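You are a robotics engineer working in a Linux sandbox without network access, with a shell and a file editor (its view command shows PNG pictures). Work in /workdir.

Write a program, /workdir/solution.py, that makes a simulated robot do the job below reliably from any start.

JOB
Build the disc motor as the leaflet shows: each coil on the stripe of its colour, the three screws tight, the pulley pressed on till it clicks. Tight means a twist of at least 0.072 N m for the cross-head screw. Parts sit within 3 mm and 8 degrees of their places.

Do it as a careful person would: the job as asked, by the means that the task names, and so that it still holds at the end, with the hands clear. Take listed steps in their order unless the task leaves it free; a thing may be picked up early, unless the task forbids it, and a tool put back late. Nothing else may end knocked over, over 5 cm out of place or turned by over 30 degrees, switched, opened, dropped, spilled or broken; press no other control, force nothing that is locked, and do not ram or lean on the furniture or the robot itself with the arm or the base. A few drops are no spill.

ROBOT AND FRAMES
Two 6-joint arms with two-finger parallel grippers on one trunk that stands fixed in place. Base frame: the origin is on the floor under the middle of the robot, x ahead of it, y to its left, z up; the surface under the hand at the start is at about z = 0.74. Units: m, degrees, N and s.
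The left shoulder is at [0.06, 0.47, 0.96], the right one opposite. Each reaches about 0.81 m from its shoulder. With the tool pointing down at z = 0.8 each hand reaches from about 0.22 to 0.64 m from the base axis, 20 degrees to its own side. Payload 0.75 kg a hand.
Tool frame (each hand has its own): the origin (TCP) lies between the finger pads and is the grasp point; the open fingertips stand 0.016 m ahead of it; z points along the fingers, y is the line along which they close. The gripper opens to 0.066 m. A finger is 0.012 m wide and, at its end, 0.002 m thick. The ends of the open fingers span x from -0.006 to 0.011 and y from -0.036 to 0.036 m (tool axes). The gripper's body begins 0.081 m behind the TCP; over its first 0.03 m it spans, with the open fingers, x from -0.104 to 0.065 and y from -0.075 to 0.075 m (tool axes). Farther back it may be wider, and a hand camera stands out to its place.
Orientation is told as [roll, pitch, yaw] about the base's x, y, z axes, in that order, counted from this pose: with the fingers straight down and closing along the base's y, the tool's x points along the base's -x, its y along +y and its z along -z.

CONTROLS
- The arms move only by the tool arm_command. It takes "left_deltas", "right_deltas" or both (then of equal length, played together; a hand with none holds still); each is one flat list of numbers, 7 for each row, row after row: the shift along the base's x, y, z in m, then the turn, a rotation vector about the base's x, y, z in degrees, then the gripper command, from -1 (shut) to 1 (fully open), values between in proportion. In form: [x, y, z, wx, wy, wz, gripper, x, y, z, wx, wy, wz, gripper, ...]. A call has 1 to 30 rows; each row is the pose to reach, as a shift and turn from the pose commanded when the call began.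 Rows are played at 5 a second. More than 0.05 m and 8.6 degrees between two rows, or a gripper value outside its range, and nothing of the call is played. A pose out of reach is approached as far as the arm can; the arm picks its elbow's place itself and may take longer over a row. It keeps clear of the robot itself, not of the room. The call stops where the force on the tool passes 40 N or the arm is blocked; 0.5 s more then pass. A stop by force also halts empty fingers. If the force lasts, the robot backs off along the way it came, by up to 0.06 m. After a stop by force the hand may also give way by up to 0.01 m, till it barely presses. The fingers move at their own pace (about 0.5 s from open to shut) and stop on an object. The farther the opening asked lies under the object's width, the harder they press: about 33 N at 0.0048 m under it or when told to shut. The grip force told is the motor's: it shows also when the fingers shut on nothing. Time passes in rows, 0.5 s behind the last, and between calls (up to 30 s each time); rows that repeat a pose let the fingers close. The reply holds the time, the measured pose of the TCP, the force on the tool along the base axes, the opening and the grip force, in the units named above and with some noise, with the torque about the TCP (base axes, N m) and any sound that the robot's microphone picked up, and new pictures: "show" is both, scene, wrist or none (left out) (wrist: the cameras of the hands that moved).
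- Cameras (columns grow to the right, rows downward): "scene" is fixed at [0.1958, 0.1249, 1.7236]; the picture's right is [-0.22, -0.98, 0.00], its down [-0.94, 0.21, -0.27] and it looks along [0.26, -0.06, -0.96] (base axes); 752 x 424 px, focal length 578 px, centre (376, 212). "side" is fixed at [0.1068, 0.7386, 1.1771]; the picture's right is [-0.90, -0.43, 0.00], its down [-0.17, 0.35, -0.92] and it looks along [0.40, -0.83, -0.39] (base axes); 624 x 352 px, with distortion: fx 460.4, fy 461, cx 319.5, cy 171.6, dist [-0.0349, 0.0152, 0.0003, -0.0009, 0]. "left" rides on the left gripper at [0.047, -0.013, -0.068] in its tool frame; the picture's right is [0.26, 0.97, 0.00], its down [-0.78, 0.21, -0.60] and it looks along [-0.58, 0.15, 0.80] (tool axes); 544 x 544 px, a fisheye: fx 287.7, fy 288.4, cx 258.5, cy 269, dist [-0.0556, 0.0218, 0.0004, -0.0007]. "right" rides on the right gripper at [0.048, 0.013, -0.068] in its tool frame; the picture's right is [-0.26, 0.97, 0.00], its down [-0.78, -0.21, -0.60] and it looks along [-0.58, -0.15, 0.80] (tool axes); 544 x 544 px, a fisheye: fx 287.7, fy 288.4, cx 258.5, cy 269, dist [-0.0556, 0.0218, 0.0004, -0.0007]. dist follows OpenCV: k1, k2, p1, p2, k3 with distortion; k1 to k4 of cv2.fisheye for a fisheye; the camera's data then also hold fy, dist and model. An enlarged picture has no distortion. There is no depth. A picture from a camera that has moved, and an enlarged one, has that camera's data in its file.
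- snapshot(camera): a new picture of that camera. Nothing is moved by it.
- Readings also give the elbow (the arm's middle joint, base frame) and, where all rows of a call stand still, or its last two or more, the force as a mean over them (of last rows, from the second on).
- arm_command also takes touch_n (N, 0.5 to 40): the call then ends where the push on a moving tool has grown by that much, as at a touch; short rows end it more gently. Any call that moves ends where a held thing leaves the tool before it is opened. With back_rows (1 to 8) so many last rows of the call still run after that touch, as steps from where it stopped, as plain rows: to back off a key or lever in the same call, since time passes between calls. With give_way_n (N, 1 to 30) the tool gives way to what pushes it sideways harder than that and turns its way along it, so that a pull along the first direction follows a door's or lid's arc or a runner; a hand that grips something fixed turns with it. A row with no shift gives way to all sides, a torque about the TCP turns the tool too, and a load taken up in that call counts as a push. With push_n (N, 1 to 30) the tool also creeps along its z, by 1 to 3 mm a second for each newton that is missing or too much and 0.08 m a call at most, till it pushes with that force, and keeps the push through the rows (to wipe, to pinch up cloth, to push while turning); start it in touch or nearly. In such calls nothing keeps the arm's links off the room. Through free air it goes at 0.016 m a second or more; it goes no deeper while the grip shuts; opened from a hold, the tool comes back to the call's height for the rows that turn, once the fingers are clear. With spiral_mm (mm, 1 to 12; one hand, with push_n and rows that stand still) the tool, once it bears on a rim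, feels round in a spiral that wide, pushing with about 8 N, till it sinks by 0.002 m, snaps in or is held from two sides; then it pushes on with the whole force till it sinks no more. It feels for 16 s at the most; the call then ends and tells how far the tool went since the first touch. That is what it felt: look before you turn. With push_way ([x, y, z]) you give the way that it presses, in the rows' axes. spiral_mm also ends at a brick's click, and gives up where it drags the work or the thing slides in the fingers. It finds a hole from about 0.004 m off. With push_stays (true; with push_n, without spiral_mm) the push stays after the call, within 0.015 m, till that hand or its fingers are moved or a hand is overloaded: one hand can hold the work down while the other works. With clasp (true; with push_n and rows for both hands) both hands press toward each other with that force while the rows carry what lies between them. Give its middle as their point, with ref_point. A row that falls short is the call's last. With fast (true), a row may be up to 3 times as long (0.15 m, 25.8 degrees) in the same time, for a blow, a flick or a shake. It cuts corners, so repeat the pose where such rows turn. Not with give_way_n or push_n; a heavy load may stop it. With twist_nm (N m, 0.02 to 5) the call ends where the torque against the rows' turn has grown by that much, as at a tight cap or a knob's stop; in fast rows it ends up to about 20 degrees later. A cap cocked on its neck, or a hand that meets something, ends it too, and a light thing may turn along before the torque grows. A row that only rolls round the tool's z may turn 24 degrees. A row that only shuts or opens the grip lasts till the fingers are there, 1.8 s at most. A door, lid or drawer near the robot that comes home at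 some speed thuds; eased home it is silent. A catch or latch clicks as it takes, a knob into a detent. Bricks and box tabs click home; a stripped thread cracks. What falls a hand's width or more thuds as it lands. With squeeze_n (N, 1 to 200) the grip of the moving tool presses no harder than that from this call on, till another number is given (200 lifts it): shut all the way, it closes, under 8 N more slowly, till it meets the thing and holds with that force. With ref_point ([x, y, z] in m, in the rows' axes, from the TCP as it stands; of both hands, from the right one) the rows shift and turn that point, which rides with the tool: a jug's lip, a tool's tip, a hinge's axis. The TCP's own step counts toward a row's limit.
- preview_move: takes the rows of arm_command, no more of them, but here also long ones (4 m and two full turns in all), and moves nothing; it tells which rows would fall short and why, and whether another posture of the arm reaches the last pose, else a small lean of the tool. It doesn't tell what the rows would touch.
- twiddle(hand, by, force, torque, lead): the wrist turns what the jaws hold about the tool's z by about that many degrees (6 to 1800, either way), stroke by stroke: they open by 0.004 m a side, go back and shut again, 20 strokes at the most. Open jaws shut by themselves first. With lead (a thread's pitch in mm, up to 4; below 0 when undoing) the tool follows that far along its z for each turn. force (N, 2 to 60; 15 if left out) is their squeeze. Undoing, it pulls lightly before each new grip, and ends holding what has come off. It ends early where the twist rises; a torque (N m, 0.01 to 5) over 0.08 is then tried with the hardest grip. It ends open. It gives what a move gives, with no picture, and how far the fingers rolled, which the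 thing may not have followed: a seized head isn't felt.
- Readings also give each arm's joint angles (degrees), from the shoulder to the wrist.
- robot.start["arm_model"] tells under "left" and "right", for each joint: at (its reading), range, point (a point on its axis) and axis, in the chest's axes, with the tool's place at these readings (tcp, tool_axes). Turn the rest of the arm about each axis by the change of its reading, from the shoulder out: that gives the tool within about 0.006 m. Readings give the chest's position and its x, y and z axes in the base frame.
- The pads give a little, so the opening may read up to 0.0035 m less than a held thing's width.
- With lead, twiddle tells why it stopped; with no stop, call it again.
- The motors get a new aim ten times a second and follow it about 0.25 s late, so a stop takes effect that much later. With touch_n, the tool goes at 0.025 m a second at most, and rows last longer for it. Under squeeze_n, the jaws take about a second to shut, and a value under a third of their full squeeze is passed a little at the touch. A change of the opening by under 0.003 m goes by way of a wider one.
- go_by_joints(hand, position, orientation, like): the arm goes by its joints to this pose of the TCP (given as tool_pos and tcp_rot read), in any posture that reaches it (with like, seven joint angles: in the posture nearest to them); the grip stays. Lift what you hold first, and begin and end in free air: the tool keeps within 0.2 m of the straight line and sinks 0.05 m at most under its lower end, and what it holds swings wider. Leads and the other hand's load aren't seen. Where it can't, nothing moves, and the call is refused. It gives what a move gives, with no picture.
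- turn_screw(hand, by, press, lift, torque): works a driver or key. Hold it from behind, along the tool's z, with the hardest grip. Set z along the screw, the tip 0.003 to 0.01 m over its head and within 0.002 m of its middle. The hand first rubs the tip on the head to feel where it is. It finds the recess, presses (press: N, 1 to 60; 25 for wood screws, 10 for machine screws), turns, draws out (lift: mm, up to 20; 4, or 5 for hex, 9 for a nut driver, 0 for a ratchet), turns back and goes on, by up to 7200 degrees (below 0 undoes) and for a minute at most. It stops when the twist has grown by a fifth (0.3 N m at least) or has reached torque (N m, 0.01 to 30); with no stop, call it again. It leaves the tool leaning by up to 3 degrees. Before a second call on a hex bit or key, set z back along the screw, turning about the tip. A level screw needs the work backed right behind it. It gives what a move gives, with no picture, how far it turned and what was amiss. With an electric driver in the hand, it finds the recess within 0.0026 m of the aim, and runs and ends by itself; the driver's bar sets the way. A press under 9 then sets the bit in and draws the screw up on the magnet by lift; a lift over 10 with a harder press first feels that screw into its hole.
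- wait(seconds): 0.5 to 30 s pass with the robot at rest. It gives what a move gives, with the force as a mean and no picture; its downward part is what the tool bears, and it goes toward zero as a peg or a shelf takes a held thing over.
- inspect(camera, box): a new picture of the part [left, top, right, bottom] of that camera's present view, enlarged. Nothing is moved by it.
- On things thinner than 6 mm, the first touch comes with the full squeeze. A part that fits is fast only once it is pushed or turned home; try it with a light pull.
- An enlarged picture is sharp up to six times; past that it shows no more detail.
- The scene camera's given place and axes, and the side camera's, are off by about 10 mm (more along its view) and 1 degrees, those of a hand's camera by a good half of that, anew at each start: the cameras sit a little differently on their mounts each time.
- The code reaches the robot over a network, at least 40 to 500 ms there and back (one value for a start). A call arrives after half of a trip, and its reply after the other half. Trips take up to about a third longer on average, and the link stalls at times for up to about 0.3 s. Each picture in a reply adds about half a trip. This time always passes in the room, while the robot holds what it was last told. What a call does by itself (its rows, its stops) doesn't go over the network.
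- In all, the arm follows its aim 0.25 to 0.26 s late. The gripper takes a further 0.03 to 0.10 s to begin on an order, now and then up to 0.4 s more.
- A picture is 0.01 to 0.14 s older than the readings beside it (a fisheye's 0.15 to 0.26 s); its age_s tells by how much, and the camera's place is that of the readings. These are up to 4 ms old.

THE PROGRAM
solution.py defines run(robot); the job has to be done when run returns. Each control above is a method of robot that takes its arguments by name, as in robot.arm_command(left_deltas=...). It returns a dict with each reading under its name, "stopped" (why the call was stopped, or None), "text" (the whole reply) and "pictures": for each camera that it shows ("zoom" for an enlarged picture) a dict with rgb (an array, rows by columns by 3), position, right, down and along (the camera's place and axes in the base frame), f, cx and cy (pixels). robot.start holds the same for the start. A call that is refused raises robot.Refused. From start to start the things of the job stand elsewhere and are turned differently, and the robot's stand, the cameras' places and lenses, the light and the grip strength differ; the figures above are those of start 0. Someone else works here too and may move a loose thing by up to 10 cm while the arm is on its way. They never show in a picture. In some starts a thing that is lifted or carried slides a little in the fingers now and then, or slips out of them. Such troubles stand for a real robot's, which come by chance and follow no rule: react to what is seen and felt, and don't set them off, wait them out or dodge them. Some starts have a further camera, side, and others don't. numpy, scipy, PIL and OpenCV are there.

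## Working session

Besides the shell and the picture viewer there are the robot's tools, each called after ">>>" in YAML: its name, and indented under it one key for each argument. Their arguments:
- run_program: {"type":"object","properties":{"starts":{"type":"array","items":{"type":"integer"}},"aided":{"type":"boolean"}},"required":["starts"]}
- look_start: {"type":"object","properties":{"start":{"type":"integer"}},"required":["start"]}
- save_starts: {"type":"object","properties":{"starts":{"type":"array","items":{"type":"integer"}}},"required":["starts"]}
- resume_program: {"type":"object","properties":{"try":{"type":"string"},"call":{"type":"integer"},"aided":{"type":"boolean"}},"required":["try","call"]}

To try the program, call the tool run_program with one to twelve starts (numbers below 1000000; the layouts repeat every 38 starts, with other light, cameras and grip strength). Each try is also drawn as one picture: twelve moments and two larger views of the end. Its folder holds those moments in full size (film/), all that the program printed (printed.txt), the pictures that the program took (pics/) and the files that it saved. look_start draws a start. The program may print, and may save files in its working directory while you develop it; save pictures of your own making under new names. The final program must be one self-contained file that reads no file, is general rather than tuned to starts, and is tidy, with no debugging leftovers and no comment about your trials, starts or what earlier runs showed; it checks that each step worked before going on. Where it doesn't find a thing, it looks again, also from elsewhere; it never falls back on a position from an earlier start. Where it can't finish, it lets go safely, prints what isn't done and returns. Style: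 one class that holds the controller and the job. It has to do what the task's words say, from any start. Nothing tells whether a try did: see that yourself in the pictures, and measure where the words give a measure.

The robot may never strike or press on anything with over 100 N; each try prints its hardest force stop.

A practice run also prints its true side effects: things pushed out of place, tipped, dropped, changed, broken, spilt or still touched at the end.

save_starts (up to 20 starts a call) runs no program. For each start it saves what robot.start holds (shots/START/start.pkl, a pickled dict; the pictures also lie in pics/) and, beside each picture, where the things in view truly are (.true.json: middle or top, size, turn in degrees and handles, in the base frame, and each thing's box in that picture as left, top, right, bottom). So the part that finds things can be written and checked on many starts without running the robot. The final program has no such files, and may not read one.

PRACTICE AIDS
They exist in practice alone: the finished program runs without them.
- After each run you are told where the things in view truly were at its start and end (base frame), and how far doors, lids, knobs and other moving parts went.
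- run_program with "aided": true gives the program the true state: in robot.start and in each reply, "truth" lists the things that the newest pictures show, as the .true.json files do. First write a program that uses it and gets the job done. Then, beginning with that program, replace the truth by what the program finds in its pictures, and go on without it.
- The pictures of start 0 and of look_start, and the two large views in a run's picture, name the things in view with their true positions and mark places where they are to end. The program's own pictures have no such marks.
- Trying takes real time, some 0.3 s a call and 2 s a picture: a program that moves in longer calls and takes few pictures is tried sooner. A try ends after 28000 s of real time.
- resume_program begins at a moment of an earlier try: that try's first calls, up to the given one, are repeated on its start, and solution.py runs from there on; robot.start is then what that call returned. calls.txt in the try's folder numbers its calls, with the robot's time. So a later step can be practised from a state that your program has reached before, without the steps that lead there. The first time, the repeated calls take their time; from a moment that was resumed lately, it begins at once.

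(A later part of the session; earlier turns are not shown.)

```bash
cd /workdir && cat src/c_arm* src/d_kit* src/e_room* src/e_set*
```

```text
# ---------------------------------------------------------------------------------------------------- arms

JOINT_AXES = np.eye(3)[[2, 1, 1, 0, 1, 0]]  # azimuth, shoulder, elbow, forearm roll, wrist pitch, wrist roll
JOINT_RANGE = np.radians([[-170, -175, 0, -172, -100, -173], [170, -9.5, 162, 172, 124, 173]])
FLANGE = np.array([[0.0, 0, 1], [0, 1, 0], [-1, 0, 0]])
FINGERS_DOWN = np.diag([-1.0, 1, -1])
# Spreads of what the readings don't tell: the zero of each joint, the arm's foot and the camera's mount.
DOUBT = np.r_[np.radians([0.3, 0.6, 0.6, 2, 2, 2]), 25, 25, 8, np.radians([1.2, 1.2, 4]), 7, 7, 7, np.radians([0.7] * 3)]
TIP = np.array([3.0, 0, 16])  # the middle of the fingertips in the tool's frame
OPEN = 66.0


def make_arm(hand, start):
    model = start["arm_model"][hand]
    shoulder, elbow, wrist = (np.array(model["point"][k]) * 1000 for k in (1, 3, 5))
    links = np.linalg.norm([elbow - shoulder, wrist - elbow, np.array(model["tcp"]) * 1000 - wrist], axis=1)
    read = read_pose(start, hand)
    return Record(hand=hand, shoulder=shoulder + np.array(start["chest position"]) * 1000, links=links,
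                  errors=np.zeros(len(DOUBT)), sightings=[], camera=inv(read) @ make_view(start["pictures"][hand], 1).told,
                  white=np.full(3, 110.0), read=read, aim=None, sag=np.zeros(6), opening=OPEN,
                  gap=OPEN, held=None, hold=None, width=0.0)


def read_pose(reply, hand):
    rot = Rotation.from_euler("xyz", reply[hand + "_tcp_rot"], degrees=True).as_matrix()
    return pose(rot @ FINGERS_DOWN, np.array(reply[hand + "_tool_pos"]) * 1000)


def frames(arm, q):
    """The tool's pose as it would be read, and a point and the direction of each joint's axis."""
    rot, at, points, axes = np.eye(3), arm.shoulder, [], []
    for turned, axis, link in zip(q, JOINT_AXES, (0, arm.links[0], arm.links[1], 0, 0, arm.links[2])):
        points.append(at)
        axes.append(rot @ axis)
        rot = rot @ cv2.Rodrigues(axis * turned)[0]
        at = at + rot[:, 0] * link
    return pose(rot @ FLANGE, at), np.array(points), np.array(axes)


def joints(arm, tool):
    a, b, c = arm.links
    w = tool[:3, 3] - c * tool[:3, 2] - arm.shoulder
    d = min(np.linalg.norm(w), a + b - 1e-3)
    azimuth = math.atan2(w[1], w[0])
    lift = -math.atan2(w[2], math.hypot(w[0], w[1])) - math.acos(max(-1, min(1, (a * a + d * d - b * b) / (2 * a * d))))
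    elbow = math.acos(max(-1, min(1, (d * d - a * a - b * b) / (2 * a * b))))
    ca, sa, ce, se = math.cos(azimuth), math.sin(azimuth), math.cos(lift + elbow), math.sin(lift + elbow)
    m = np.array([[ca * ce, sa * ce, -se], [-sa, ca, 0], [ca * se, sa * se, ce]]) @ tool[:3, :3] @ FLANGE.T
    return np.array([azimuth, lift, elbow, math.atan2(m[1, 0], -m[2, 0]), math.acos(max(-1, min(1, m[0, 0]))),
                     math.atan2(m[0, 1], m[0, 2])])


def footing(arm, errors):
    return nudge(pose(None, arm.shoulder), errors[6:12]) @ pose(None, -arm.shoulder)


def true_tool(arm, q, errors=None):
    """Where the tool is when the joints read q."""
    errors = arm.errors if errors is None else errors
    return footing(arm, errors) @ frames(arm, q + errors[:6])[0]


def true_camera(arm, errors=None):
    """The camera's pose in the tool's frame."""
    return nudge(arm.camera, (arm.errors if errors is None else errors)[12:])


def joints_for(arm, tool):
    """What the joints read when the tool truly is at this pose."""
    return joints(arm, inv(footing(arm, arm.errors)) @ tool) - arm.errors[:6]


def tool_of(arm):
    return true_tool(arm, joints(arm, arm.read))


def aim_for(arm, q, way=0.0):
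    """The pose to command for joint readings q: against gravity, and against friction in joints that move some way."""
    reach = span(frames(arm, q)[0][:3, 3], arm.shoulder)
    sag, friction = (0, -0.0023 * reach, -0.48, 0, 0, 0), (0.08, 0.2 + 0.0013 * reach, 0.42, 0.18, 0.26, 0.15)
    return frames(arm, q + arm.sag + np.radians(sag) + np.radians(friction) * way)[0]


def freedom(q):
    """By about how many degrees the joints are inside the range in which the arm moves well, clear of the trunk."""
    _, lift, elbow, roll, pitch, spin = np.degrees(q)
    ahead = 303 * (math.cos(q[1]) + math.cos(q[1] + q[2])) * math.cos(q[0])
    return min(-lift - 10, lift + 150, elbow - 14, 147 - elbow, 97 - abs(roll), pitch - 10, 117 - pitch, 167 - abs(spin),
               (ahead - 140) / 6)


def strain(q):
    """How awkward a posture is for fine work."""
    _, lift, elbow, roll, pitch, spin = np.degrees(q)
    return ((max(0, 60 - elbow) / 17) ** 2 + (max(0, 35 - pitch) / 12) ** 2 + (roll / 45) ** 2 + (spin / 150) ** 4
            + (max(0, lift + 16) / 5) ** 2)


def tool_axes(azimuth, tilt, spin=0.0):
    """A tool that points down, leans its fingers by tilt towards the azimuth and is spun about its own axis."""
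    return turn(UP, azimuth) @ turn(Y, -tilt) @ FINGERS_DOWN @ turn(UP, spin)


def calibrate(arm):
    """Finds the errors that best explain all sightings of the base and of the hand's own fingers."""
    def misses(scaled):
        errors = scaled * DOUBT
        camera = true_camera(arm, errors)
        return np.concatenate([scaled] + [
            s.weight @ offset((np.eye(4) if s.q is None else true_tool(arm, s.q, errors)) @ camera @ s.seen, s.truth)
            for s in arm.sightings])
    arm.errors = least_squares(misses, arm.errors / DOUBT, loss="soft_l1", f_scale=2.5, max_nfev=8).x * DOUBT


def register(arm, view):
    """Places a view of the hand's camera, and the fingers that hide parts of it, by the arm's present calibration."""
    view.tool = true_tool(arm, view.q)
    view.at, view.white = view.tool @ true_camera(arm) @ view.lens, arm.white
    view.screens = apply(view.tool, finger_shape(view.gap, whole=True).faces)
    return view


def sighting(view, found, truth, slack, q=None):
    """A fitted pose as the camera saw it, weighted by the fit's own spread and a slack on top of it."""
    spread = np.linalg.inv(found.info + np.eye(6) * 1e-6) * 4 + np.linalg.inv(slack)
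    return Record(q=q, seen=view.lens @ inv(view.at) @ found.at, truth=truth, weight=np.linalg.cholesky(np.linalg.inv(spread)).T)


# ---------------------------------------------------------------------------------------------------- the kit

TABLE, BOARD = 740.0, 749.0
POSTS, CORES = (0, 120, 240), (30, 90, 150, 210, 270, 330)


def finger_shape(gap, whole=False):
    """Both fingers in the tool's frame: their straight ends, or all that they may hide."""
    rings = [(-17.5, 17.3, 4.5, 21.7, -28), (-1.5, 8.5, 0.05, 1.8, 16.1), (3, 3, 1, 1, 16.1)]
    if whole:
        rings = [(-38, 30, 7, 33, -84), (-27, 33, 5, 32, -50)] + [(-20, 20, 3.5, 23.5, -28), (-2.3, 9.3, -0.4, 2.4, 16.7),
                                                                  (3, 3, 1, 1, 16.7)]
    return joined(*(loft([oblong(x0, x1, *sorted([side * (gap / 2 + y0), side * (gap / 2 + y1)]), z)
                          for x0, x1, y0, y1, z in rings], DARK, (0,)) for side in (-1, 1)))


def base_shape(stripes=(ANY,) * 6):
    pieces = [lathe([(75, 0), (74.7, 12), (16.2, 12), (15.2, 11), (15.2, 7), (6.9, 7), (6.9, 0)], PLAIN, 64, quiet=(0, 6))]
    for way in POSTS:
        pieces.append(lathe([(7, 12), (7, 60), (4.75, 60), (4.75, 62.4), (4.15, 63), (2.7, 63), (2.7, 50)], PLAIN, 20,
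                            polar(64, way), (2, 3, 6)))
    for way, paint in zip(CORES, stripes):
        core = loft([oblong(38 - h, 38 + h, -h, h, z) for h, z in ((3.7, 12), (3.7, 28), (2.5, 30.3), (0, 30.3))], ANY)
        pieces.append(placed(joined(core, mark(oblong(27, 72, -8, 8, 12.15), paint, PLAIN)), spun(way)))
    return joined(*pieces)


def coil_shape(paint):
    def flange(z, bevel=0.0):
        return ring(13.94 - bevel, z, 24, half=(13 - bevel, 11.93 - bevel))
    bore = [ring(9, z, 24, half=(4.13, 4.13)) for z in (9.28, -9.28)]
    rings = bore + [flange(-9.28, 0.4), flange(-8.88), flange(-8.1), ring(10, -8.1, 24), ring(10, 8.1, 24), flange(8.1),
                    flange(8.88), flange(9.28, 0.4)] + bore[:1]
    hole = oblong(-4.13, 4.13, -4.13, 4.13, 9.45)
    strip = joined(mark(oblong(-11.83, 11.83, -5.22, 5.22, 9.43), PLAIN, paint), surface([hole[[0, 1, 2]], hole[[0, 2, 3]]]))
    return joined(loft(rings, [paint] * 5 + [WIRE] + [paint] * 3 + [ANY], (0, 2, 3, 4, 5, 6, 7, 8, 9)), strip)


def bearing_shape():
    half = [(4.96, 4), (5.44, 4.5), (7.85, 4.5), (12.4, 4.5), (14.4, 4.5), (15, 3.9)]
    paints = [ANY, ANY, DARK, ANY, ANY]
    return lathe(half[:1] + [(r, -z) for r, z in half] + half[::-1], [ANY] + paints + [ANY] + paints[::-1])


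def sleeve_shape():
    half = [(5.12, 5.9), (5.75, 6.55), (8.6, 6.55), (9, 6.15)]
    return lathe(half[:1] + [(r, -z) for r, z in half] + half[::-1], BRASS, 24)


def pulley_shape():
    half = [(4, 8), (16, 8), (16, 5), (13.2, 1.2)]
    return lathe(half[:1] + [(r, -z) for r, z in half] + half[::-1], ORANGE)


HEAD = [(4.52, 5.8), (4.52, 8.2), (4.2, 9.25), (3.65, 9.85), (2.89, 9.85), (0, 7)]


def screw_shape():
    return lathe([(0, -10), (2, -10), (2.5, -9.5), (2.5, 5.8)] + HEAD, ANY, 24, quiet=(0, 2, 3, 5, 6, 9))


def head_shape():
    return lathe([(0, 5.8)] + HEAD, ANY, 24, quiet=(0, 2, 3, 6))


def rotor_shape():
    shaft = lathe([(0, -31), (3.2, -31), (4.2, -30), (4.2, -22), (8, -22), (8, -4), (50, -4), (50, 0), (10.7, 0),
                   (10.7, 11.4), (4.2, 11.4), (4.2, 34.4), (3.8, 34.9), (3.8, 52), (2.8, 53), (0, 53)],
                  [ANY] * 5 + [DARK] * 3 + [ANY] * 7, 40, quiet=(0, 15))
    return joined(shaft, *(lathe([(9.1, 0), (9.1, 1), (0, 1)], ANY, 16, polar(38.1, 45 * k)) for k in range(8)))


def lug_shape():
    """One of the plate's arms, from the underside of its hole."""
    ways = np.r_[np.linspace(-131, 131, 20), 160, 200]
    hole, mouth, rim = (np.array([polar(radius, way) for way in ways]) for radius in (3, 3.41, 10.55))
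    rim[-2:] = (-45, 7.97, 0), (-45, -7.97, 0)
    return loft([hole + 5.3 * UP, hole + 3.2 * UP, rim + 0.01 * UP, rim + 5.7 * UP, mouth + 5.7 * UP, hole + 5.3 * UP], PLAIN, (0, 5))


def plate_shape():
    hub = lathe([(10.5, 3), (10.5, 0), (21.9, 0), (21.9, 9.9), (15.8, 9.9), (15.2, 9.2), (15.2, 3), (10.5, 3)], PLAIN,
                quiet=(0, 5, 6))
    return joined(hub, *(placed(lug_shape(), spun(way, polar(64, way))) for way in POSTS))


def post_top_shape():
    """A post with the plate's arm on it."""
    return joined(lug_shape(), lathe([(7, -48), (7, 0)], PLAIN, 20, quiet=(0, 1)),
                  lathe([(4, 3), (2.77, 3), (2.77, -5)], ANY, 20, quiet=(0, 2)))


def holder_shape():
    """The screwdriver's holder, from the middle of the screwdriver in it."""
    return lathe([(0, -48), (14, -48), (14, -3), (4.05, -3), (4.05, -30)], [PLAIN] * 3 + [ANY], 24, quiet=(0, 4))


def driver_shape():
    """The screwdriver, tip down, from the middle of its length. Its blades lie along x and y."""
    way = ring(1, 0)
    squarish = way / (abs(way) ** 2.72).sum(1, keepdims=True) ** (1 / 2.72) * (1.05, 1, 1)
    shaft = [way * r + UP * z for r, z in ((0, -46.4), (1, -46.4), (3, -42.7), (3, -31.5), (3, -3.2))]
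    handle = [squarish * r + UP * z for r, z in ((11.6, -3.2), (13.1, -1.2), (12.2, 3.8), (12.2, 7.4), (13.5, 11), (15.3, 17),
                                                 (15.95, 25), (16, 39.3), (15.2, 42.3), (9.7, 45.9), (0, 47.9))]
    return loft(shaft + handle, [ANY, DARK, DARK, ANY] + [RED] * 4 + [DARK] * 4 + [RED] * 3, (0, 1, 2, 5, 6, 7, 9, 10, 11, 13, 14, 15))


BOARD_EDGES = (-170, 110, -285, 285)  # in the frame of the base


def board_shape():
    x0, x1, y0, y1 = BOARD_EDGES
    return loft([oblong(x0, x1, y0, y1, TABLE - BOARD), oblong(x0, x1, y0, y1, 0), oblong(0, 0, 0, 0, 0)], [ANY, PLAIN])


def fixtures_shape():
    """What stands on the board: the base's nest, and the pegs and holders of the parts and of the screwdriver."""
    pegs = [(*polar(82.6, way)[:2], 6.5, 10.7) for way in (60, -60, 150, -150)]
    pegs += [(-87.1, y, 4.5, 10.6) for y in (-16.6, 16.6)] + [(-130, 50, 3.8, 7.6), (-130, -10, 2.8, 7.6)]
    pegs += [(-125, y, 8, 8) for y in (-83, -115, -147)] + [(x, y, 3.6, 9.5) for x in (10, 65) for y in (136, 187.5, 239)]
    pegs += [(x, 115, r, z) for x in (-65, -125) for r, z in ((9, 7.5), (4, 14))] + [(25, -190, 14, 14), (25, -190, 9.5, 19)]
    pegs += [(-90, 214.5, 17, 16.5), (-115, -235, 14, 45)]
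    return joined(block(-95, -74, -11.5, 11.5, 0, 10), *(lathe([(r, 0), (r, z), (0, z)], ANY, 16, (x, y)) for x, y, r, z in pegs))


def leaflet_shape():
    """The leaflet on its stand, from the middle of its foot."""
    return loft([oblong(-3, 160, -214, 214, 0), oblong(-3, 160, -214, 214, 7), oblong(146, 160, -214, 214, 272),
                 oblong(150, 150, 0, 0, 272)], ANY)


def off_board(base, points):
    """How far points lie outside the board's outline; below zero, inside it."""
    x0, x1, y0, y1 = BOARD_EDGES
    p = apply(inv(base), points)
    return np.maximum(np.maximum(x0 - p[..., 0], p[..., 0] - x1), np.maximum(y0 - p[..., 1], p[..., 1] - y1))


def ground(base, points, margin=0.0):
    return np.where(off_board(base, points) < margin, BOARD, TABLE)


# ---------------------------------------------------------------------------------------------------- clearance


def hull(points):
    """A convex solid: its corners and the planes of its faces."""
    found = ConvexHull(points)
    return Record(corners=np.asarray(points, float)[found.vertices], planes=np.unique(found.equations.round(4), axis=0))


def dots(shape, step):
    """Points about a step apart on those faces of a shape that don't look down."""
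    a, b, c = shape.faces.transpose(1, 0, 2)
    normal = np.cross(b - a, c - a)
    area = np.linalg.norm(normal, axis=1) / 2 * (unit(normal)[:, 2] > -0.9)
    chance = np.random.default_rng(0)
    k = chance.choice(len(area), int(6 * area.sum() / step ** 2), p=area / area.sum())
    u, v = np.sort(chance.random((2, len(k), 1)), axis=0)
    points = np.r_[a, a[k] * u + b[k] * (v - u) + c[k] * (1 - v)]
    return points[np.unique(np.round(points / step), axis=0, return_index=True)[1]]


def prism(corners, half):
    """A convex solid with these corners in x and z that reaches so far to both sides in y."""
    return hull([(x, y, z) for x, z in corners for y in (-half, half)])


FINGER_END = hull(np.r_[oblong(-1.5, 8.5, 0, 1.8, 16.1), oblong(-17.5, 17.3, 4.5, 21.7, -28)])
FINGER_ROOT = hull(np.r_[oblong(-17.5, 17.3, 4.5, 21.7, -28), oblong(-26, 31, 6, 31, -48), oblong(-24, 28, 6, 36, -84)])
BODY = [prism([(-24, -81), (27, -81), (32, -200), (-32, -200)], 74),
        prism([(24, -72), (57, -66), (66, -78), (52, -91), (24, -88)], 26),
        prism([(-24, -108), (-93, -90), (-107, -114), (-66, -136), (-24, -132)], 27)]


def distance(solid, points):
    """About how far the nearest of the points is from a convex solid; below zero, inside it."""
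    return (points @ solid.planes[:, :3].T + solid.planes[:, 3]).max(1).min(initial=99.0)


def clearance(base, obstacles, tool, gap, load=None):
    """How near the fingertips, and how near the rest of the hand or its load, come to the obstacles or the ground."""
    near = apply(inv(tool), obstacles[np.abs(obstacles - tool[:3, 3]).max(1) < 200])
    folded = np.c_[near[:, 0], np.abs(near[:, 1]) - gap / 2, near[:, 2]]

    def above(corners):
        points = apply(tool, corners)
        return (points[:, 2] - ground(base, points, 1.0)).min()

    def finger(solid):
        corners = solid.corners + (0, gap / 2, 0)
        return min(distance(solid, folded), above(np.r_[corners, corners * (1, -1, 1)]))

    rest = [finger(FINGER_ROOT)] + [min(distance(s, near), above(s.corners)) for s in BODY + ([load] if load else [])]
    return finger(FINGER_END), min(rest)


def cheapest(options, extra, patience):
    """The option that costs least once an extra, which is slow to reckon, is added; the likeliest are tried first."""
    best = Record(cost=math.inf)
    for option in sorted(options, key=lambda option: option.cost)[:patience]:
        if option.cost >= best.cost:
            break
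        cost = option.cost + extra(option)
        if cost < best.cost:
            best = Record(**{**vars(option), "cost": cost})
    return best


# ---------------------------------------------------------------------------------------------------- the parts


FLIP = pose(turn(X, 180))


def make_grip(way, point, width, depth, cost=0.0):
    """The fingers close on a point of a part, along its y turned by way, and their tips reach that deep past it. A point
    under the part's middle is taken from below."""
    down = FINGERS_DOWN if point[2] > 0 else np.eye(3)
    return Record(at=pose(turn(UP, way) @ down, point), width=width, depth=depth, cost=cost)


def end_grips(height, width, *depths):
    return [make_grip(0, (0, 0, side * height), width, depth, k) for side in (1, -1) for k, depth in enumerate(depths)]


def holding(grip, pitch, slant=0, twist=0):
    """The tool's pose in the part's frame, pitched about the line along which the fingers close. The part comes round
    from a slant or a twist of that line as they shut."""
    return grip.at @ pose(turn(UP, twist) @ turn(X, slant) @ turn(Y, pitch)) @ pose(None, UP * grip.depth - TIP)


def make_kind(name, shape, paint, grips, **traits):
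    """A kind of part. It fits its place again after a turn by period (0: by any angle) and, if it flips, upside down.
    It shows as a blob of some radius at one of some heights, in its homes or loose; it may lean, lie, and be spun in ways
    that look different. Let go at a tilt of up to rights, it falls upright. Taken up, it has to rise straight through
    some heights."""
    corners = shape.faces.reshape(-1, 3)
    usual = dict(period=0, flips=False, lies=False, lean=28, spins=(0,), heights=(9,), homes=(), sure=0.42, pitches=60, rights=33,
                 rises=(0,))
    return Record(name=name, shape=shape, paint=paint, grips=grips, dots=dots(shape, 2.5), foot=corners[:, 2].min(),
                  hull=hull(np.unique(corners.round(2), axis=0)), top=corners[:, 2].max(),
                  radius=np.linalg.norm(corners, axis=1).max(), **{**usual, **traits})


COIL_GRIPS = [make_grip(way, (0, 0, height), width, 8, cost) for height in (8.6, -8.6)
              for way, width, cost in ((0, 23.8, 0), (90, 26, 0.3), (50, 27.9, 1.5), (130, 27.9, 1.5))]
COILS = {paint: make_kind(name + " coil", coil_shape(paint), paint, COIL_GRIPS, period=180, lies=True, spins=(0, 45, 90, 135),
                          blob=13, heights=(12,)) for paint, name in ((RED, "red"), (YELLOW, "yellow"), (BLUE, "blue"))}
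BEARING = make_kind("bearing", bearing_shape(), ANY, end_grips(2.5, 30, 2.5, 1), flips=True, lean=18, blob=15,
                    homes=[spun(0, (x, 115, 12)) for x in (-65, -125)], pitches=45)
SLEEVE = make_kind("sleeve", sleeve_shape(), BRASS, end_grips(1.5, 18, 3.5), flips=True, lies=True, blob=9)
PULLEY = make_kind("pulley", pulley_shape(), ORANGE, end_grips(6.5, 32, 7), flips=True, lies=True, blob=16, heights=(13,))
SCREW = make_kind("screw", screw_shape(), ANY, [make_grip(0, (0, 0, 7.6), 9.2, 3), make_grip(0, (0, 0, 7.6), 9.2, 1.2, 1),
                                                make_grip(0, (0, 0, -6), 5, 3, 3)],
                  lies=True, lean=60, blob=6, heights=(4, 16), pitches=85, rights=3)
ROTOR = make_kind("rotor", rotor_shape(), DARK, [make_grip(0, (0, 0, 44), 7.6, 6)], lean=24, spins=(0, 22), blob=50,
                  heights=(31,), homes=[spun(0, (-90, 214.5, 38))], pitches=55, rights=3)
PLATE = make_kind("plate", plate_shape(), ANY, [make_grip(way, (38, 0, 2.7), 15.8, 4) for way in (0, 180)], period=120, lean=7,
                  spins=range(0, 120, 20), blob=30, heights=(7,), homes=[spun(0, (25, -190, 14))], sure=0.3, pitches=45, rights=8)
DRIVER = make_kind("screwdriver", driver_shape(), ANY, [make_grip(way, (0, 0, 28), width, 10, cost) for way, width, cost in
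                                                       ((0, 32.2, 0), (90, 35.5, 1), (45, 36.5, 5), (135, 36.5, 5))],
                   period=180, lies=True, lean=4, blob=17, heights=(90, 16), homes=[spun(9.5, (-115, -235, 48))], rights=-1,
                   rises=(0, 60))
KIT = [DRIVER, ROTOR, PLATE, BEARING, BEARING, PULLEY, *COILS.values(), *COILS.values(), SLEEVE, SCREW, SCREW, SCREW]


def make_slot(name, kind, seat, entry, until, hover=12, mouth=None):
    """A part's place in the base's frame. The part enters it entry higher, is brought to hover over that, and may be let
    go until higher than its place. A narrow one is found by the shape round its mouth."""
    return Record(name=name, kind=kind, seat=seat, entry=entry, until=until, hover=hover, mouth=mouth, thing=None, run=0.0,
                  cross=None, bitten=False, turned=0.0, fast=False)


HOLDER = make_slot("the screwdriver", DRIVER, DRIVER.homes[0], 43, 12, mouth=holder_shape())
THREAD = 2180  # degrees by which a screw turns from where its thread takes to where its head bears


def leaflet_steps(stripes):
    """The places of the parts, step by step."""
    return [[make_slot("the lower bearing", BEARING, spun(0, UP * 11.5), 5, 3)],
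            [make_slot("the %s at %d degrees" % (COILS[paint].name, way), COILS[paint], spun(way + 90, polar(38, way, 21.3)), 18.3, 5)
             for way, paint in zip(CORES, stripes)],
            [make_slot("the rotor", ROTOR, spun(0, UP * 38.3), 9, 2)],
            [make_slot("the sleeve", SLEEVE, spun(0, UP * 56.2), 41.6, 12)],
            [make_slot("the plate", PLATE, spun(0, UP * 60), 3, 1, 33)],
            [make_slot("the screw at %d degrees" % way, SCREW, spun(way, polar(64, way, 60)), 15.9, 9, mouth=post_top_shape())
             for way in POSTS],
            [make_slot("the upper bearing", BEARING, spun(0, UP * 68.1), 27.7, 4.4)],
            [make_slot("the pulley", PULLEY, spun(0, UP * 83.5), 15.8, 3)]]


def right_way_up(kind, at, up=UP):
    return at @ FLIP if kind.flips and at[:3, 2] @ up < 0 else at


def turns(kind):
    return range(0, 360, kind.period or 15)


def lined_up(kind, seat, at):
    """Of the poses in which a part fits a seat, the one that is turned least from its present pose."""
    local = inv(seat) @ at
    yaw = heading(swing(local[:3, 2], UP) @ local[:3, 0])
    return seat @ spun(yaw - wrap(yaw, kind.period) if kind.period else yaw)


def resting(base, kind, rot, point):
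    """The pose, with these axes and over this point, in which a part touches the board or the table."""
    corners = kind.hull.corners @ rot.T + (point[0], point[1], 0)
    return pose(rot, (point[0], point[1], (ground(base, corners) - corners[:, 2]).max()))


def flattened(at):
    """The nearest pose in which a part stands or lies flat."""
    axis = at[:3, 2]
    return pose(swing(axis, axis * (UP if abs(axis[2]) > 0.7 else (1, 1, 0))) @ at[:3, :3], at[:3, 3])


def settled(base, kind, at):
    """The pose that a part falls into when it is let go on the ground."""
    return resting(base, kind, flattened(right_way_up(kind, at))[:3, :3], at[:3, 3])


def misfit(kind, at, seat):
    """How high a part is over its seat, how far beside it, and by how many degrees it is turned from it."""
    d = offset(at, lined_up(kind, seat, at))
    return d[2], math.hypot(d[0], d[1]), math.degrees(np.linalg.norm(d[3:]))
```

```bash
cd /workdir && cat src/m_motion* src/n_look*
```

```text
# ---------------------------------------------------------------------------------------------------- the robot


class MotorBuilder:
    """Moves the two arms, keeps track of the kit and does the job."""

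    def __init__(self, robot):
        self.robot = robot
        self.arms = [make_arm(hand, robot.start) for hand in ("right", "left")]
        self.base = None
        self.stripes = (ANY,) * 6
        self.steps = leaflet_steps((RED, YELLOW, BLUE) * 2)
        self.things = [Record(kind=kind, at=None, last=None, views=[], relays=0, rethinks=0, fitted=False) for kind in KIT]
        self.furniture, self.fixed = np.zeros((0, 3, 3)), np.zeros((0, 3))
        self.misses, self.searches, self.leeway = [], 0, 0.0

    # ------------------------------------------------------------------------------------------------ moving

    def call(self, name, **arguments):
        reply = getattr(self.robot, name)(**arguments)
        for arm in self.arms if "right_tool_pos" in reply else ():
            arm.read, arm.gap = read_pose(reply, arm.hand), reply[arm.hand + "_finger_gap"] * 1000
        return reply

    def send(self, arm, aims, openings, **options):
        """Plays rows to these commanded poses, in as many calls as that takes, and minds what the hand holds."""
        rows, last = [], arm.aim
        for aim, opening in zip(aims, openings):
            d = offset(aim, last)
            rolls = np.linalg.norm(d[:3]) < 1e-3 and np.linalg.norm(np.cross(d[3:], last[:3, 2])) < 1e-5
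            n = int(max(np.linalg.norm(d[:3]) / 47, np.degrees(np.linalg.norm(d[3:])) / (23.6 if rolls else 8.3))) + 1
            rows += [(nudge(last, d * k / n), opening) for k in range(1, n + 1)]
            last = aim
        while True:
            deltas = []
            while rows and len(deltas) < 30 and np.linalg.norm(offset(rows[0][0], arm.aim)[3:]) < 2.7:
                last, opening = rows.pop(0)
                d = offset(last, arm.aim)
                deltas.append([*d[:3] / 1000, *np.degrees(d[3:]), np.clip(2 * opening / OPEN - 1, -1, 1)])
            reply = self.call("arm_command", **{arm.hand + "_deltas": np.ravel(deltas).tolist()}, **options)
            arm.aim, arm.opening = last, opening
            astray = reply["stopped"] or "out of reach" in reply["text"]
            if astray:
                self.take_over(arm)
            if arm.held and arm.gap < 2.5:
                thing, arm.held = arm.held, None
                self.lose(thing, tool_of(arm) @ arm.hold)
                raise RuntimeError("the %s slipped out of the fingers" % thing.kind.name)
            if astray or not rows:
                return reply

    def take_over(self, arm):
        """Gives the arm a commanded pose that is known, which that at the start or after a stop is not."""
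        arm.aim = aim_for(arm, joints(arm, arm.read))
        try:
            self.call("go_by_joints", hand=arm.hand, position=(arm.aim[:3, 3] / 1000).tolist(),
                      orientation=Rotation.from_matrix(arm.aim[:3, :3] @ FINGERS_DOWN).as_euler("xyz", degrees=True).tolist())
        except self.robot.Refused:
            arm.aim = arm.read

    def play(self, arm, path, opening=None, free=True, urge=1.0, **options):
        """Goes through these joint readings, each joint aimed ahead by its friction, and then lets the joints rest so
        that they don't creep on. A new opening is taken first. In free air it learns the sag."""
        start = anchor = joints(arm, arm.read)
        opening = arm.opening if opening is None else opening
        path, way, aims = np.clip(path, *JOINT_RANGE), np.zeros(6), [arm.aim] if opening != arm.opening else []
        for q in path:
            moves = abs(q - anchor) > 2e-4
            way, anchor = np.where(moves, np.sign(q - anchor), way), np.where(moves, q, anchor)
            aims.append(aim_for(arm, q, way * urge))
        aims += [aims[-1], aim_for(arm, path[-1])]
        reply = self.send(arm, aims, [opening] * len(aims), **options)
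        if free and not reply["stopped"]:
            behind = np.clip(path[-1] - joints(arm, arm.read), -0.008, 0.008) * (abs(path[-1] - start) > 0.012)
            arm.sag = np.clip(0.9 * arm.sag + 0.25 * behind, -0.008, 0.008)
        return reply

    def eased(self, arm, path, pace):
        """Rows along a fine path of joint readings: at most pace mm each, and shorter at both ends."""
        path = np.array(path)
        tools = [frames(arm, q)[0] for q in path]
        steps = np.array([offset(b, a) for a, b in zip(tools, tools[1:])])
        run = np.r_[0, np.cumsum(np.maximum(np.linalg.norm(steps[:, :3], axis=1), 300 * np.linalg.norm(steps[:, 3:], axis=1)))]
        marks = [0.0]
        while marks[-1] < run[-1] or len(marks) < 2:
            left = run[-1] - marks[-1]
            marks.append(marks[-1] + min(pace, pace / 3 + marks[-1], 0.6 * left + pace / 12, left))
        return list(np.array([np.interp(marks[1:], run, column) for column in path.T]).T)

    def line(self, arm, goal, start=None):
        start = tool_of(arm) if start is None else start
        return [joints_for(arm, nudge(start, offset(goal, start) * k / 8)) for k in range(9)]

    def glide(self, arm, goal, pace=12, **options):
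        """Moves the tool along a straight line."""
        return self.play(arm, self.eased(arm, self.line(arm, goal), pace), **options)

    def rates(self, arm, point):
        """How a point of the tool's frame shifts with each of the three big joints."""
        tool, points, axes = frames(arm, joints(arm, arm.read))
        return footing(arm, arm.errors)[:3, :3] @ np.cross(axes, apply(tool, point) - points).T[:, :3]

    def step(self, arm, turned, **options):
        """Turns the three big joints by so much from where they read."""
        return self.play(arm, [joints(arm, arm.read) + np.r_[turned, 0, 0, 0]], **options)

    def settle(self, arm, point, target, aside, heights, tries=6):
        """Brings a point of the tool's frame to within aside of the arc that the shoulder would take it along to the
        target, between two heights over it. A joint that sticks is urged harder."""
        urge = np.ones(6)
        for k in range(tries):
            rates, now, before = self.rates(arm, point), apply(tool_of(arm), point), joints(arm, arm.read)[:3]
            turned = np.linalg.solve(rates, target - now)
            slide = rates[:2] - np.outer(rates[:2, 1], rates[2]) / rates[2, 1]
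            misses = np.linalg.norm(slide, axis=0) * abs(turned)
            if np.linalg.norm(misses) < aside * (1 + 0.08 * k) and heights[0] < now[2] - target[2] < heights[1]:
                return
            turned[::2] *= misses[::2] > aside / 2
            height = now[2] + rates[2, 2] * turned[2] - target[2]
            turned[1] = 0 if heights[0] < height < heights[1] else (np.mean(heights) - height) / rates[2, 1]
            self.step(arm, turned, urge=urge)
            share = (joints(arm, arm.read)[:3] - before) * turned / np.maximum(turned ** 2, 1e-12)
            self.note('     settle', rates @ turned, misses, share, urge[:3])
            urge[:3] = np.where((turned != 0) & (share < 0.35), urge[:3] + (0.9, 0.15, 0.3), 1)

    def dip(self, arm, point, target, **options):
        """Lowers a point of the tool's frame to the target's height by the shoulder alone."""
        drop = target[2] - apply(tool_of(arm), point)[2]
        self.step(arm, [0, drop / self.rates(arm, point)[2, 1], 0], free=False, **options)
        return apply(tool_of(arm), point) - target

    def grip(self, arm, *openings, **options):
        """Takes the fingers through these openings, with the arm at rest."""
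        return self.send(arm, [arm.aim] * len(openings), openings, **options)

    def obstacles(self, without=()):
        loose = [apply(t.at, t.kind.dots) for t in self.things if t.at is not None and not any(t is w for w in without)]
        return np.concatenate([self.fixed] + loose)

    def room(self, arm, tool, obstacles, gap=None):
        """The least clearance of the hand, with what it holds, at a pose."""
        load = hull(apply(arm.hold, arm.held.kind.hull.corners)) if arm.held else None
        return min(clearance(self.base, obstacles, tool, arm.gap if gap is None else gap, load))

    def lifted(self, arm, tool, height):
        """The joint readings for a tool raised to a height, and drawn in or out as far as the arm needs for that."""
        tool = shifted(tool, UP * max(0.0, height - tool[2, 3]))
        inward = unit((arm.shoulder - tool[:3, 3]) * (1, 1, 0))
        options = [joints_for(arm, shifted(tool, inward * d)) for d in (0, 8, 16, 25, 40, 60, -20, -40)]
        return next((q for q in options if freedom(q) > -2), options[0])

    def backed(self, arm, tool, by):
        """The tool drawn back along its fingers, or more nearly straight up where the arm can't go that way."""
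        options = [shifted(tool, by * unit(UP * share - tool[:3, 2] * (1 - share))) for share in (0, 0.3, 0.6, 1)]
        return next((option for option in options if freedom(joints_for(arm, option)) > -1), options[-1])

    def route(self, arm, goal, gap):
        """A fine path of joint readings to a pose, over whatever stands between."""
        start, obstacles, best = tool_of(arm), self.obstacles([arm.held]), None
        for height in (0, 810, 840, 870, 900, 940, 990):
            corners = [joints(arm, arm.read), self.lifted(arm, start, height), self.lifted(arm, goal, height), joints_for(arm, goal)]
            legs = [np.linspace(a, b, 2 + int(np.abs(b - a).max() / 0.035)) for a, b in zip(corners, corners[1:])]
            least = min(self.room(arm, true_tool(arm, q), obstacles, gap) for q in legs[1]) if self.base is not None else 99
            if best is None or least > best[0] + 1:
                best = least, np.concatenate(legs)
            if least > 14:
                break
        return best[1]

    def travel(self, arm, goal, opening=None):
        """Goes to a pose in free air."""
        for _ in range(3):
            reply = self.play(arm, self.eased(arm, self.route(arm, goal, max(arm.gap, opening or 0)), 38), opening)
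            if reply["stopped"]:
                raise RuntimeError("the %s arm was stopped on its way: %s" % (arm.hand, reply["stopped"]))
            if np.linalg.norm(offset(tool_of(arm), goal)[:3]) < 12:
                return
            self.note('ASTRAY', offset(tool_of(arm), goal) * DEG)
            self.take_over(arm)
        raise RuntimeError("the %s arm doesn't get where it should" % arm.hand)

    def park(self, arm):
        """Takes an arm out of the other's way."""
        side = np.sign(arm.shoulder[1])
        goal = pose(tool_axes(0, 0), (400, side * 490, 980))
        if span(tool_of(arm)[:3, 3], goal[:3, 3]) > 50:
            self.travel(arm, goal)

    def take_turn(self, arm):
        self.park(next(other for other in self.arms if other is not arm))

    # ------------------------------------------------------------------------------------------------ looking

    def look(self, arm, point=None, radius=None):
        """A picture from the hand's camera; with a point, one enlarged to that radius around it."""
        if point is None:
            picture = self.call("snapshot", camera=arm.hand)["pictures"][arm.hand]
        else:
            whole = make_view(self.robot.start["pictures"][arm.hand], 1)
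            whole.at = tool_of(arm) @ true_camera(arm)
            half = int(np.clip(whole.focal[0] * radius / np.linalg.norm(point - whole.at[:3, 3]), 46, 170))
            u, v = np.clip(project(whole, point), half, whole.size - half).astype(int).tolist()
            picture = self.call("inspect", camera=arm.hand, box=[u - half, v - half, u + half, v + half])["pictures"]["zoom"]
        view = make_view(picture, arm.white)
        read = shifted(arm.read, view.told[:3, 3] - apply(arm.read, arm.camera[:3, 3]))
        view.arm, view.q, view.gap, view.lens = arm, joints(arm, read), arm.gap, inv(read @ arm.camera) @ view.told
        return register(arm, view)

    def viewpoint(self, arm, point, distance, taste):
        """A pose from which the hand's camera has a point in plain sight, the best by taste(tool, joints)."""
        sight = true_camera(arm)[:3, 3] + unit((-0.22, -0.004 * arm.camera[1, 3], 1)) * distance
        options = []
        for aside, tilt, spin in product((0, -35, 35), range(-10, 70, 10), range(-150, 180, 30)):
            rot = tool_axes(heading(point - arm.shoulder) + aside, tilt, spin)
            tool = pose(rot, point - rot @ sight)
            q = joints_for(arm, tool)
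            if freedom(q) > 5:
                options.append((strain(q) / 2 + taste(tool, q), tool))
        obstacles = self.obstacles([arm.held])
        for _, tool in sorted(options, key=lambda option: option[0]):
            if self.room(arm, tool, obstacles, OPEN) > 18:
                return tool
        return None

    def sight_fingers(self, arm, view):
        found = fit(finger_shape(view.gap), view.tool, [view_with(view, screens=np.zeros((0, 3, 3)))], firmness(8, 1),
                    (3, 1.5, 0.8) if any(s.q is None for s in arm.sightings) else (12, 7, 4, 2, 0.8), 300)
        if found.score > 0.45:
            arm.sightings.append(sighting(view, found, np.eye(4), firmness(0.3, 0.4)))
        return found

    def sight_base(self, arm, view, guess=None):
        """Fits the base and its board in a view, and learns the arm's errors from that."""
        shape, firm = base_shape(self.stripes), firmness(15, 4)
        found = fit(shape, self.base if guess is None else guess, [view], firm, (18, 9, 4, 2), 300)
        if found.score < 0.55 and span(view.at[:3, 3], self.base[:3, 3]) < 260:
            other = find_base(view)
            near = span(other.at[:3, 3], self.base[:3, 3]) < 60 and angle(other.at[:3, 0], self.base[:3, 0]) < 15
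            found = other if near and other.score > found.score else found
        arm.sightings = [s for s in arm.sightings if s.q is not view.q]
        self.note('base', arm.hand, found.score, found.count, offset(found.at, self.base) * DEG)
        if found.score > 0.45 and found.count > 120:
            found = fit(joined(shape, board_shape()), found.at, [view], firm, (4, 1.5), 900)
            arm.sightings.append(sighting(view, found, self.base, firmness(0.3, 0.15), view.q))
        calibrate(arm)

    def furnish(self, shape, step):
        """Takes note of something that stays where it is."""
        self.furniture, self.fixed = np.r_[self.furniture, shape.faces], np.r_[self.fixed, dots(shape, step)]

    def find_board(self):
        for x, y, tilt in ((330, 170, 5), (400, 260, 10), (300, 130, 15)):
            views = []
            for arm in self.arms:
                self.travel(arm, pose(tool_axes(0, tilt), (x, y * np.sign(arm.shoulder[1]), 1010)), OPEN)
            for arm in self.arms:
                view = self.look(arm)
                arm.white = view.white = rough_white(view)
                self.sight_fingers(arm, view)
                calibrate(arm)
                views.append(register(arm, view))
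            finds = [find_base(view) for view in views]
            best = max(finds, key=lambda found: found.score * min(1, found.count / 250))
            if best.score > 0.4:
                self.base = spun(heading(best.at[:3, 0]), (*best.at[:2, 3], BOARD))
                self.furnish(placed(joined(base_shape(), fixtures_shape()), self.base), 3)
                for view, found in zip(views, finds):
                    near = found.score > 0.4 and span(found.at[:3, 3], best.at[:3, 3]) < 60
                    self.sight_base(view.arm, view, found.at if near else None)
                return views
        raise RuntimeError("the motor's base is nowhere to be seen")

    def glance(self, arm, point, distance, spin=None, opening=OPEN):
        """Goes to take a picture of the place round a point, from above and with the wrist spun so if it can."""
        def taste(tool, q):
            spun_off = angle(tool[:3, 0], -X) / 40 if spin is None else (np.degrees(q[5]) - spin) / 25
            return (angle(tool[:3, 2], -UP) / 25) ** 2 + spun_off ** 2
        tool = self.viewpoint(arm, point, distance, taste)
        if tool is None:
            return []
        self.take_turn(arm)
        self.travel(arm, tool, opening)
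        return [self.look(arm)]

    def rounds(self, arm):
        """The points that an arm looks at to see its half of the table."""
        side = np.sign(arm.shoulder[1])
        return [self.base[:3, 3] + (x, side * y, 0) for x, y in ((110, 90), (-120, 90), (-120, 280), (110, 280))]

    def survey(self):
        """Calibrates both arms on the base, and takes pictures of all that lies on and around the board."""
        for arm in self.arms:
            self.take_over(arm)
        views = self.find_board()
        for arm in self.arms[::-1]:
            stops = [(self.base[:3, 3], 210, spin, opening) for spin, opening in ((-100, 30), (20, 10), (110, OPEN))]
            for k, stop in enumerate(stops + [(point, 270) for point in self.rounds(arm)]):
                for view in self.glance(arm, *stop):
                    if k < len(stops):
                        self.sight_fingers(arm, view)
                    self.sight_base(arm, view)
                    views.append(view)
            own = [register(arm, view) for view in views if view.arm is arm]
            arm.white = board_white(own, self.base)
            for view in own:
                self.sight_base(arm, register(arm, view))
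        return [register(view.arm, view) for view in views]

    def take_stock(self, views):
        """Reads the stripes, and finds the leaflet and the parts."""
        self.stripes = read_stripes(views, self.base)
        self.steps = leaflet_steps(self.stripes)
        leaflet = find_leaflet(views, self.base)
        if leaflet is not None:
            self.furnish(placed(leaflet_shape(), leaflet), 7)
        for thing in self.things:
            self.locate(thing.kind, views)

    def known_faces(self, without=None):
        parts = [apply(t.at, t.kind.shape.faces) for t in self.things if t.at is not None and t is not without]
        return np.concatenate([self.furniture] + parts)

    def locate(self, kind, views, doubted=()):
        """Finds missing parts of a kind in these views, but not at the doubted poses; tells if there were any."""
        missing = [t for t in self.things if t.kind is kind and t.at is None]
        taken = [t.at for t in self.things if t.kind is kind and t.at is not None] + list(doubted)
        poses = find_parts(views, self.base, kind, len(missing), self.known_faces(), taken) if missing else []
        for thing, at in zip(missing, poses):
            thing.at, thing.views = at, best_views(views, at[:3, 3], 4)
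            self.note('found', kind.name, (inv(self.base) @ at)[:3, 3].round(), at[:3, 2])
        return bool(poses)

    def lose(self, thing, near):
        thing.at, thing.last = None, near[:3, 3]

    def search(self, thing, slots=()):
        """Looks for a part round the place where it was last, and then all over the table, from other sides each time; at
        last in the slot that it may have fallen into."""
        self.searches += 1
        views, turned = [], (0, 70, -70)[self.searches % 3]
        doubted = [at for at in self.misses if sum(span(at[:3, 3], other[:3, 3]) < 10 for other in self.misses) > 1]
        tours = [[(arm, point, turned) for point in self.rounds(arm)] for arm in self.arms]
        if thing.last is not None:
            arm, point = min(self.arms, key=lambda arm: span(arm.shoulder, thing.last)), np.r_[thing.last[:2], BOARD]
            tours.insert(0, [(arm, point, turned / 2 + spin) for spin in (-70, 70)])
        for tour in tours:
            for arm, point, spin in tour:
                views += self.glance(arm, point, 270, spin)
            if self.locate(thing.kind, views, doubted):
                return
        self.misses = []
        for slot in slots if thing.last is not None else ():
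            arm, point = tours[0][0][0], apply(self.base, slot.seat[:3, 3])
            if slot.kind is thing.kind and span(point, thing.last) < 25 and self.glance(arm, point, 130, turned):
                self.check(arm, thing, slot, self.sight_work(arm), 0.5)
        if thing.at is None:
            raise RuntimeError("a %s is nowhere to be seen" % thing.kind.name)
```

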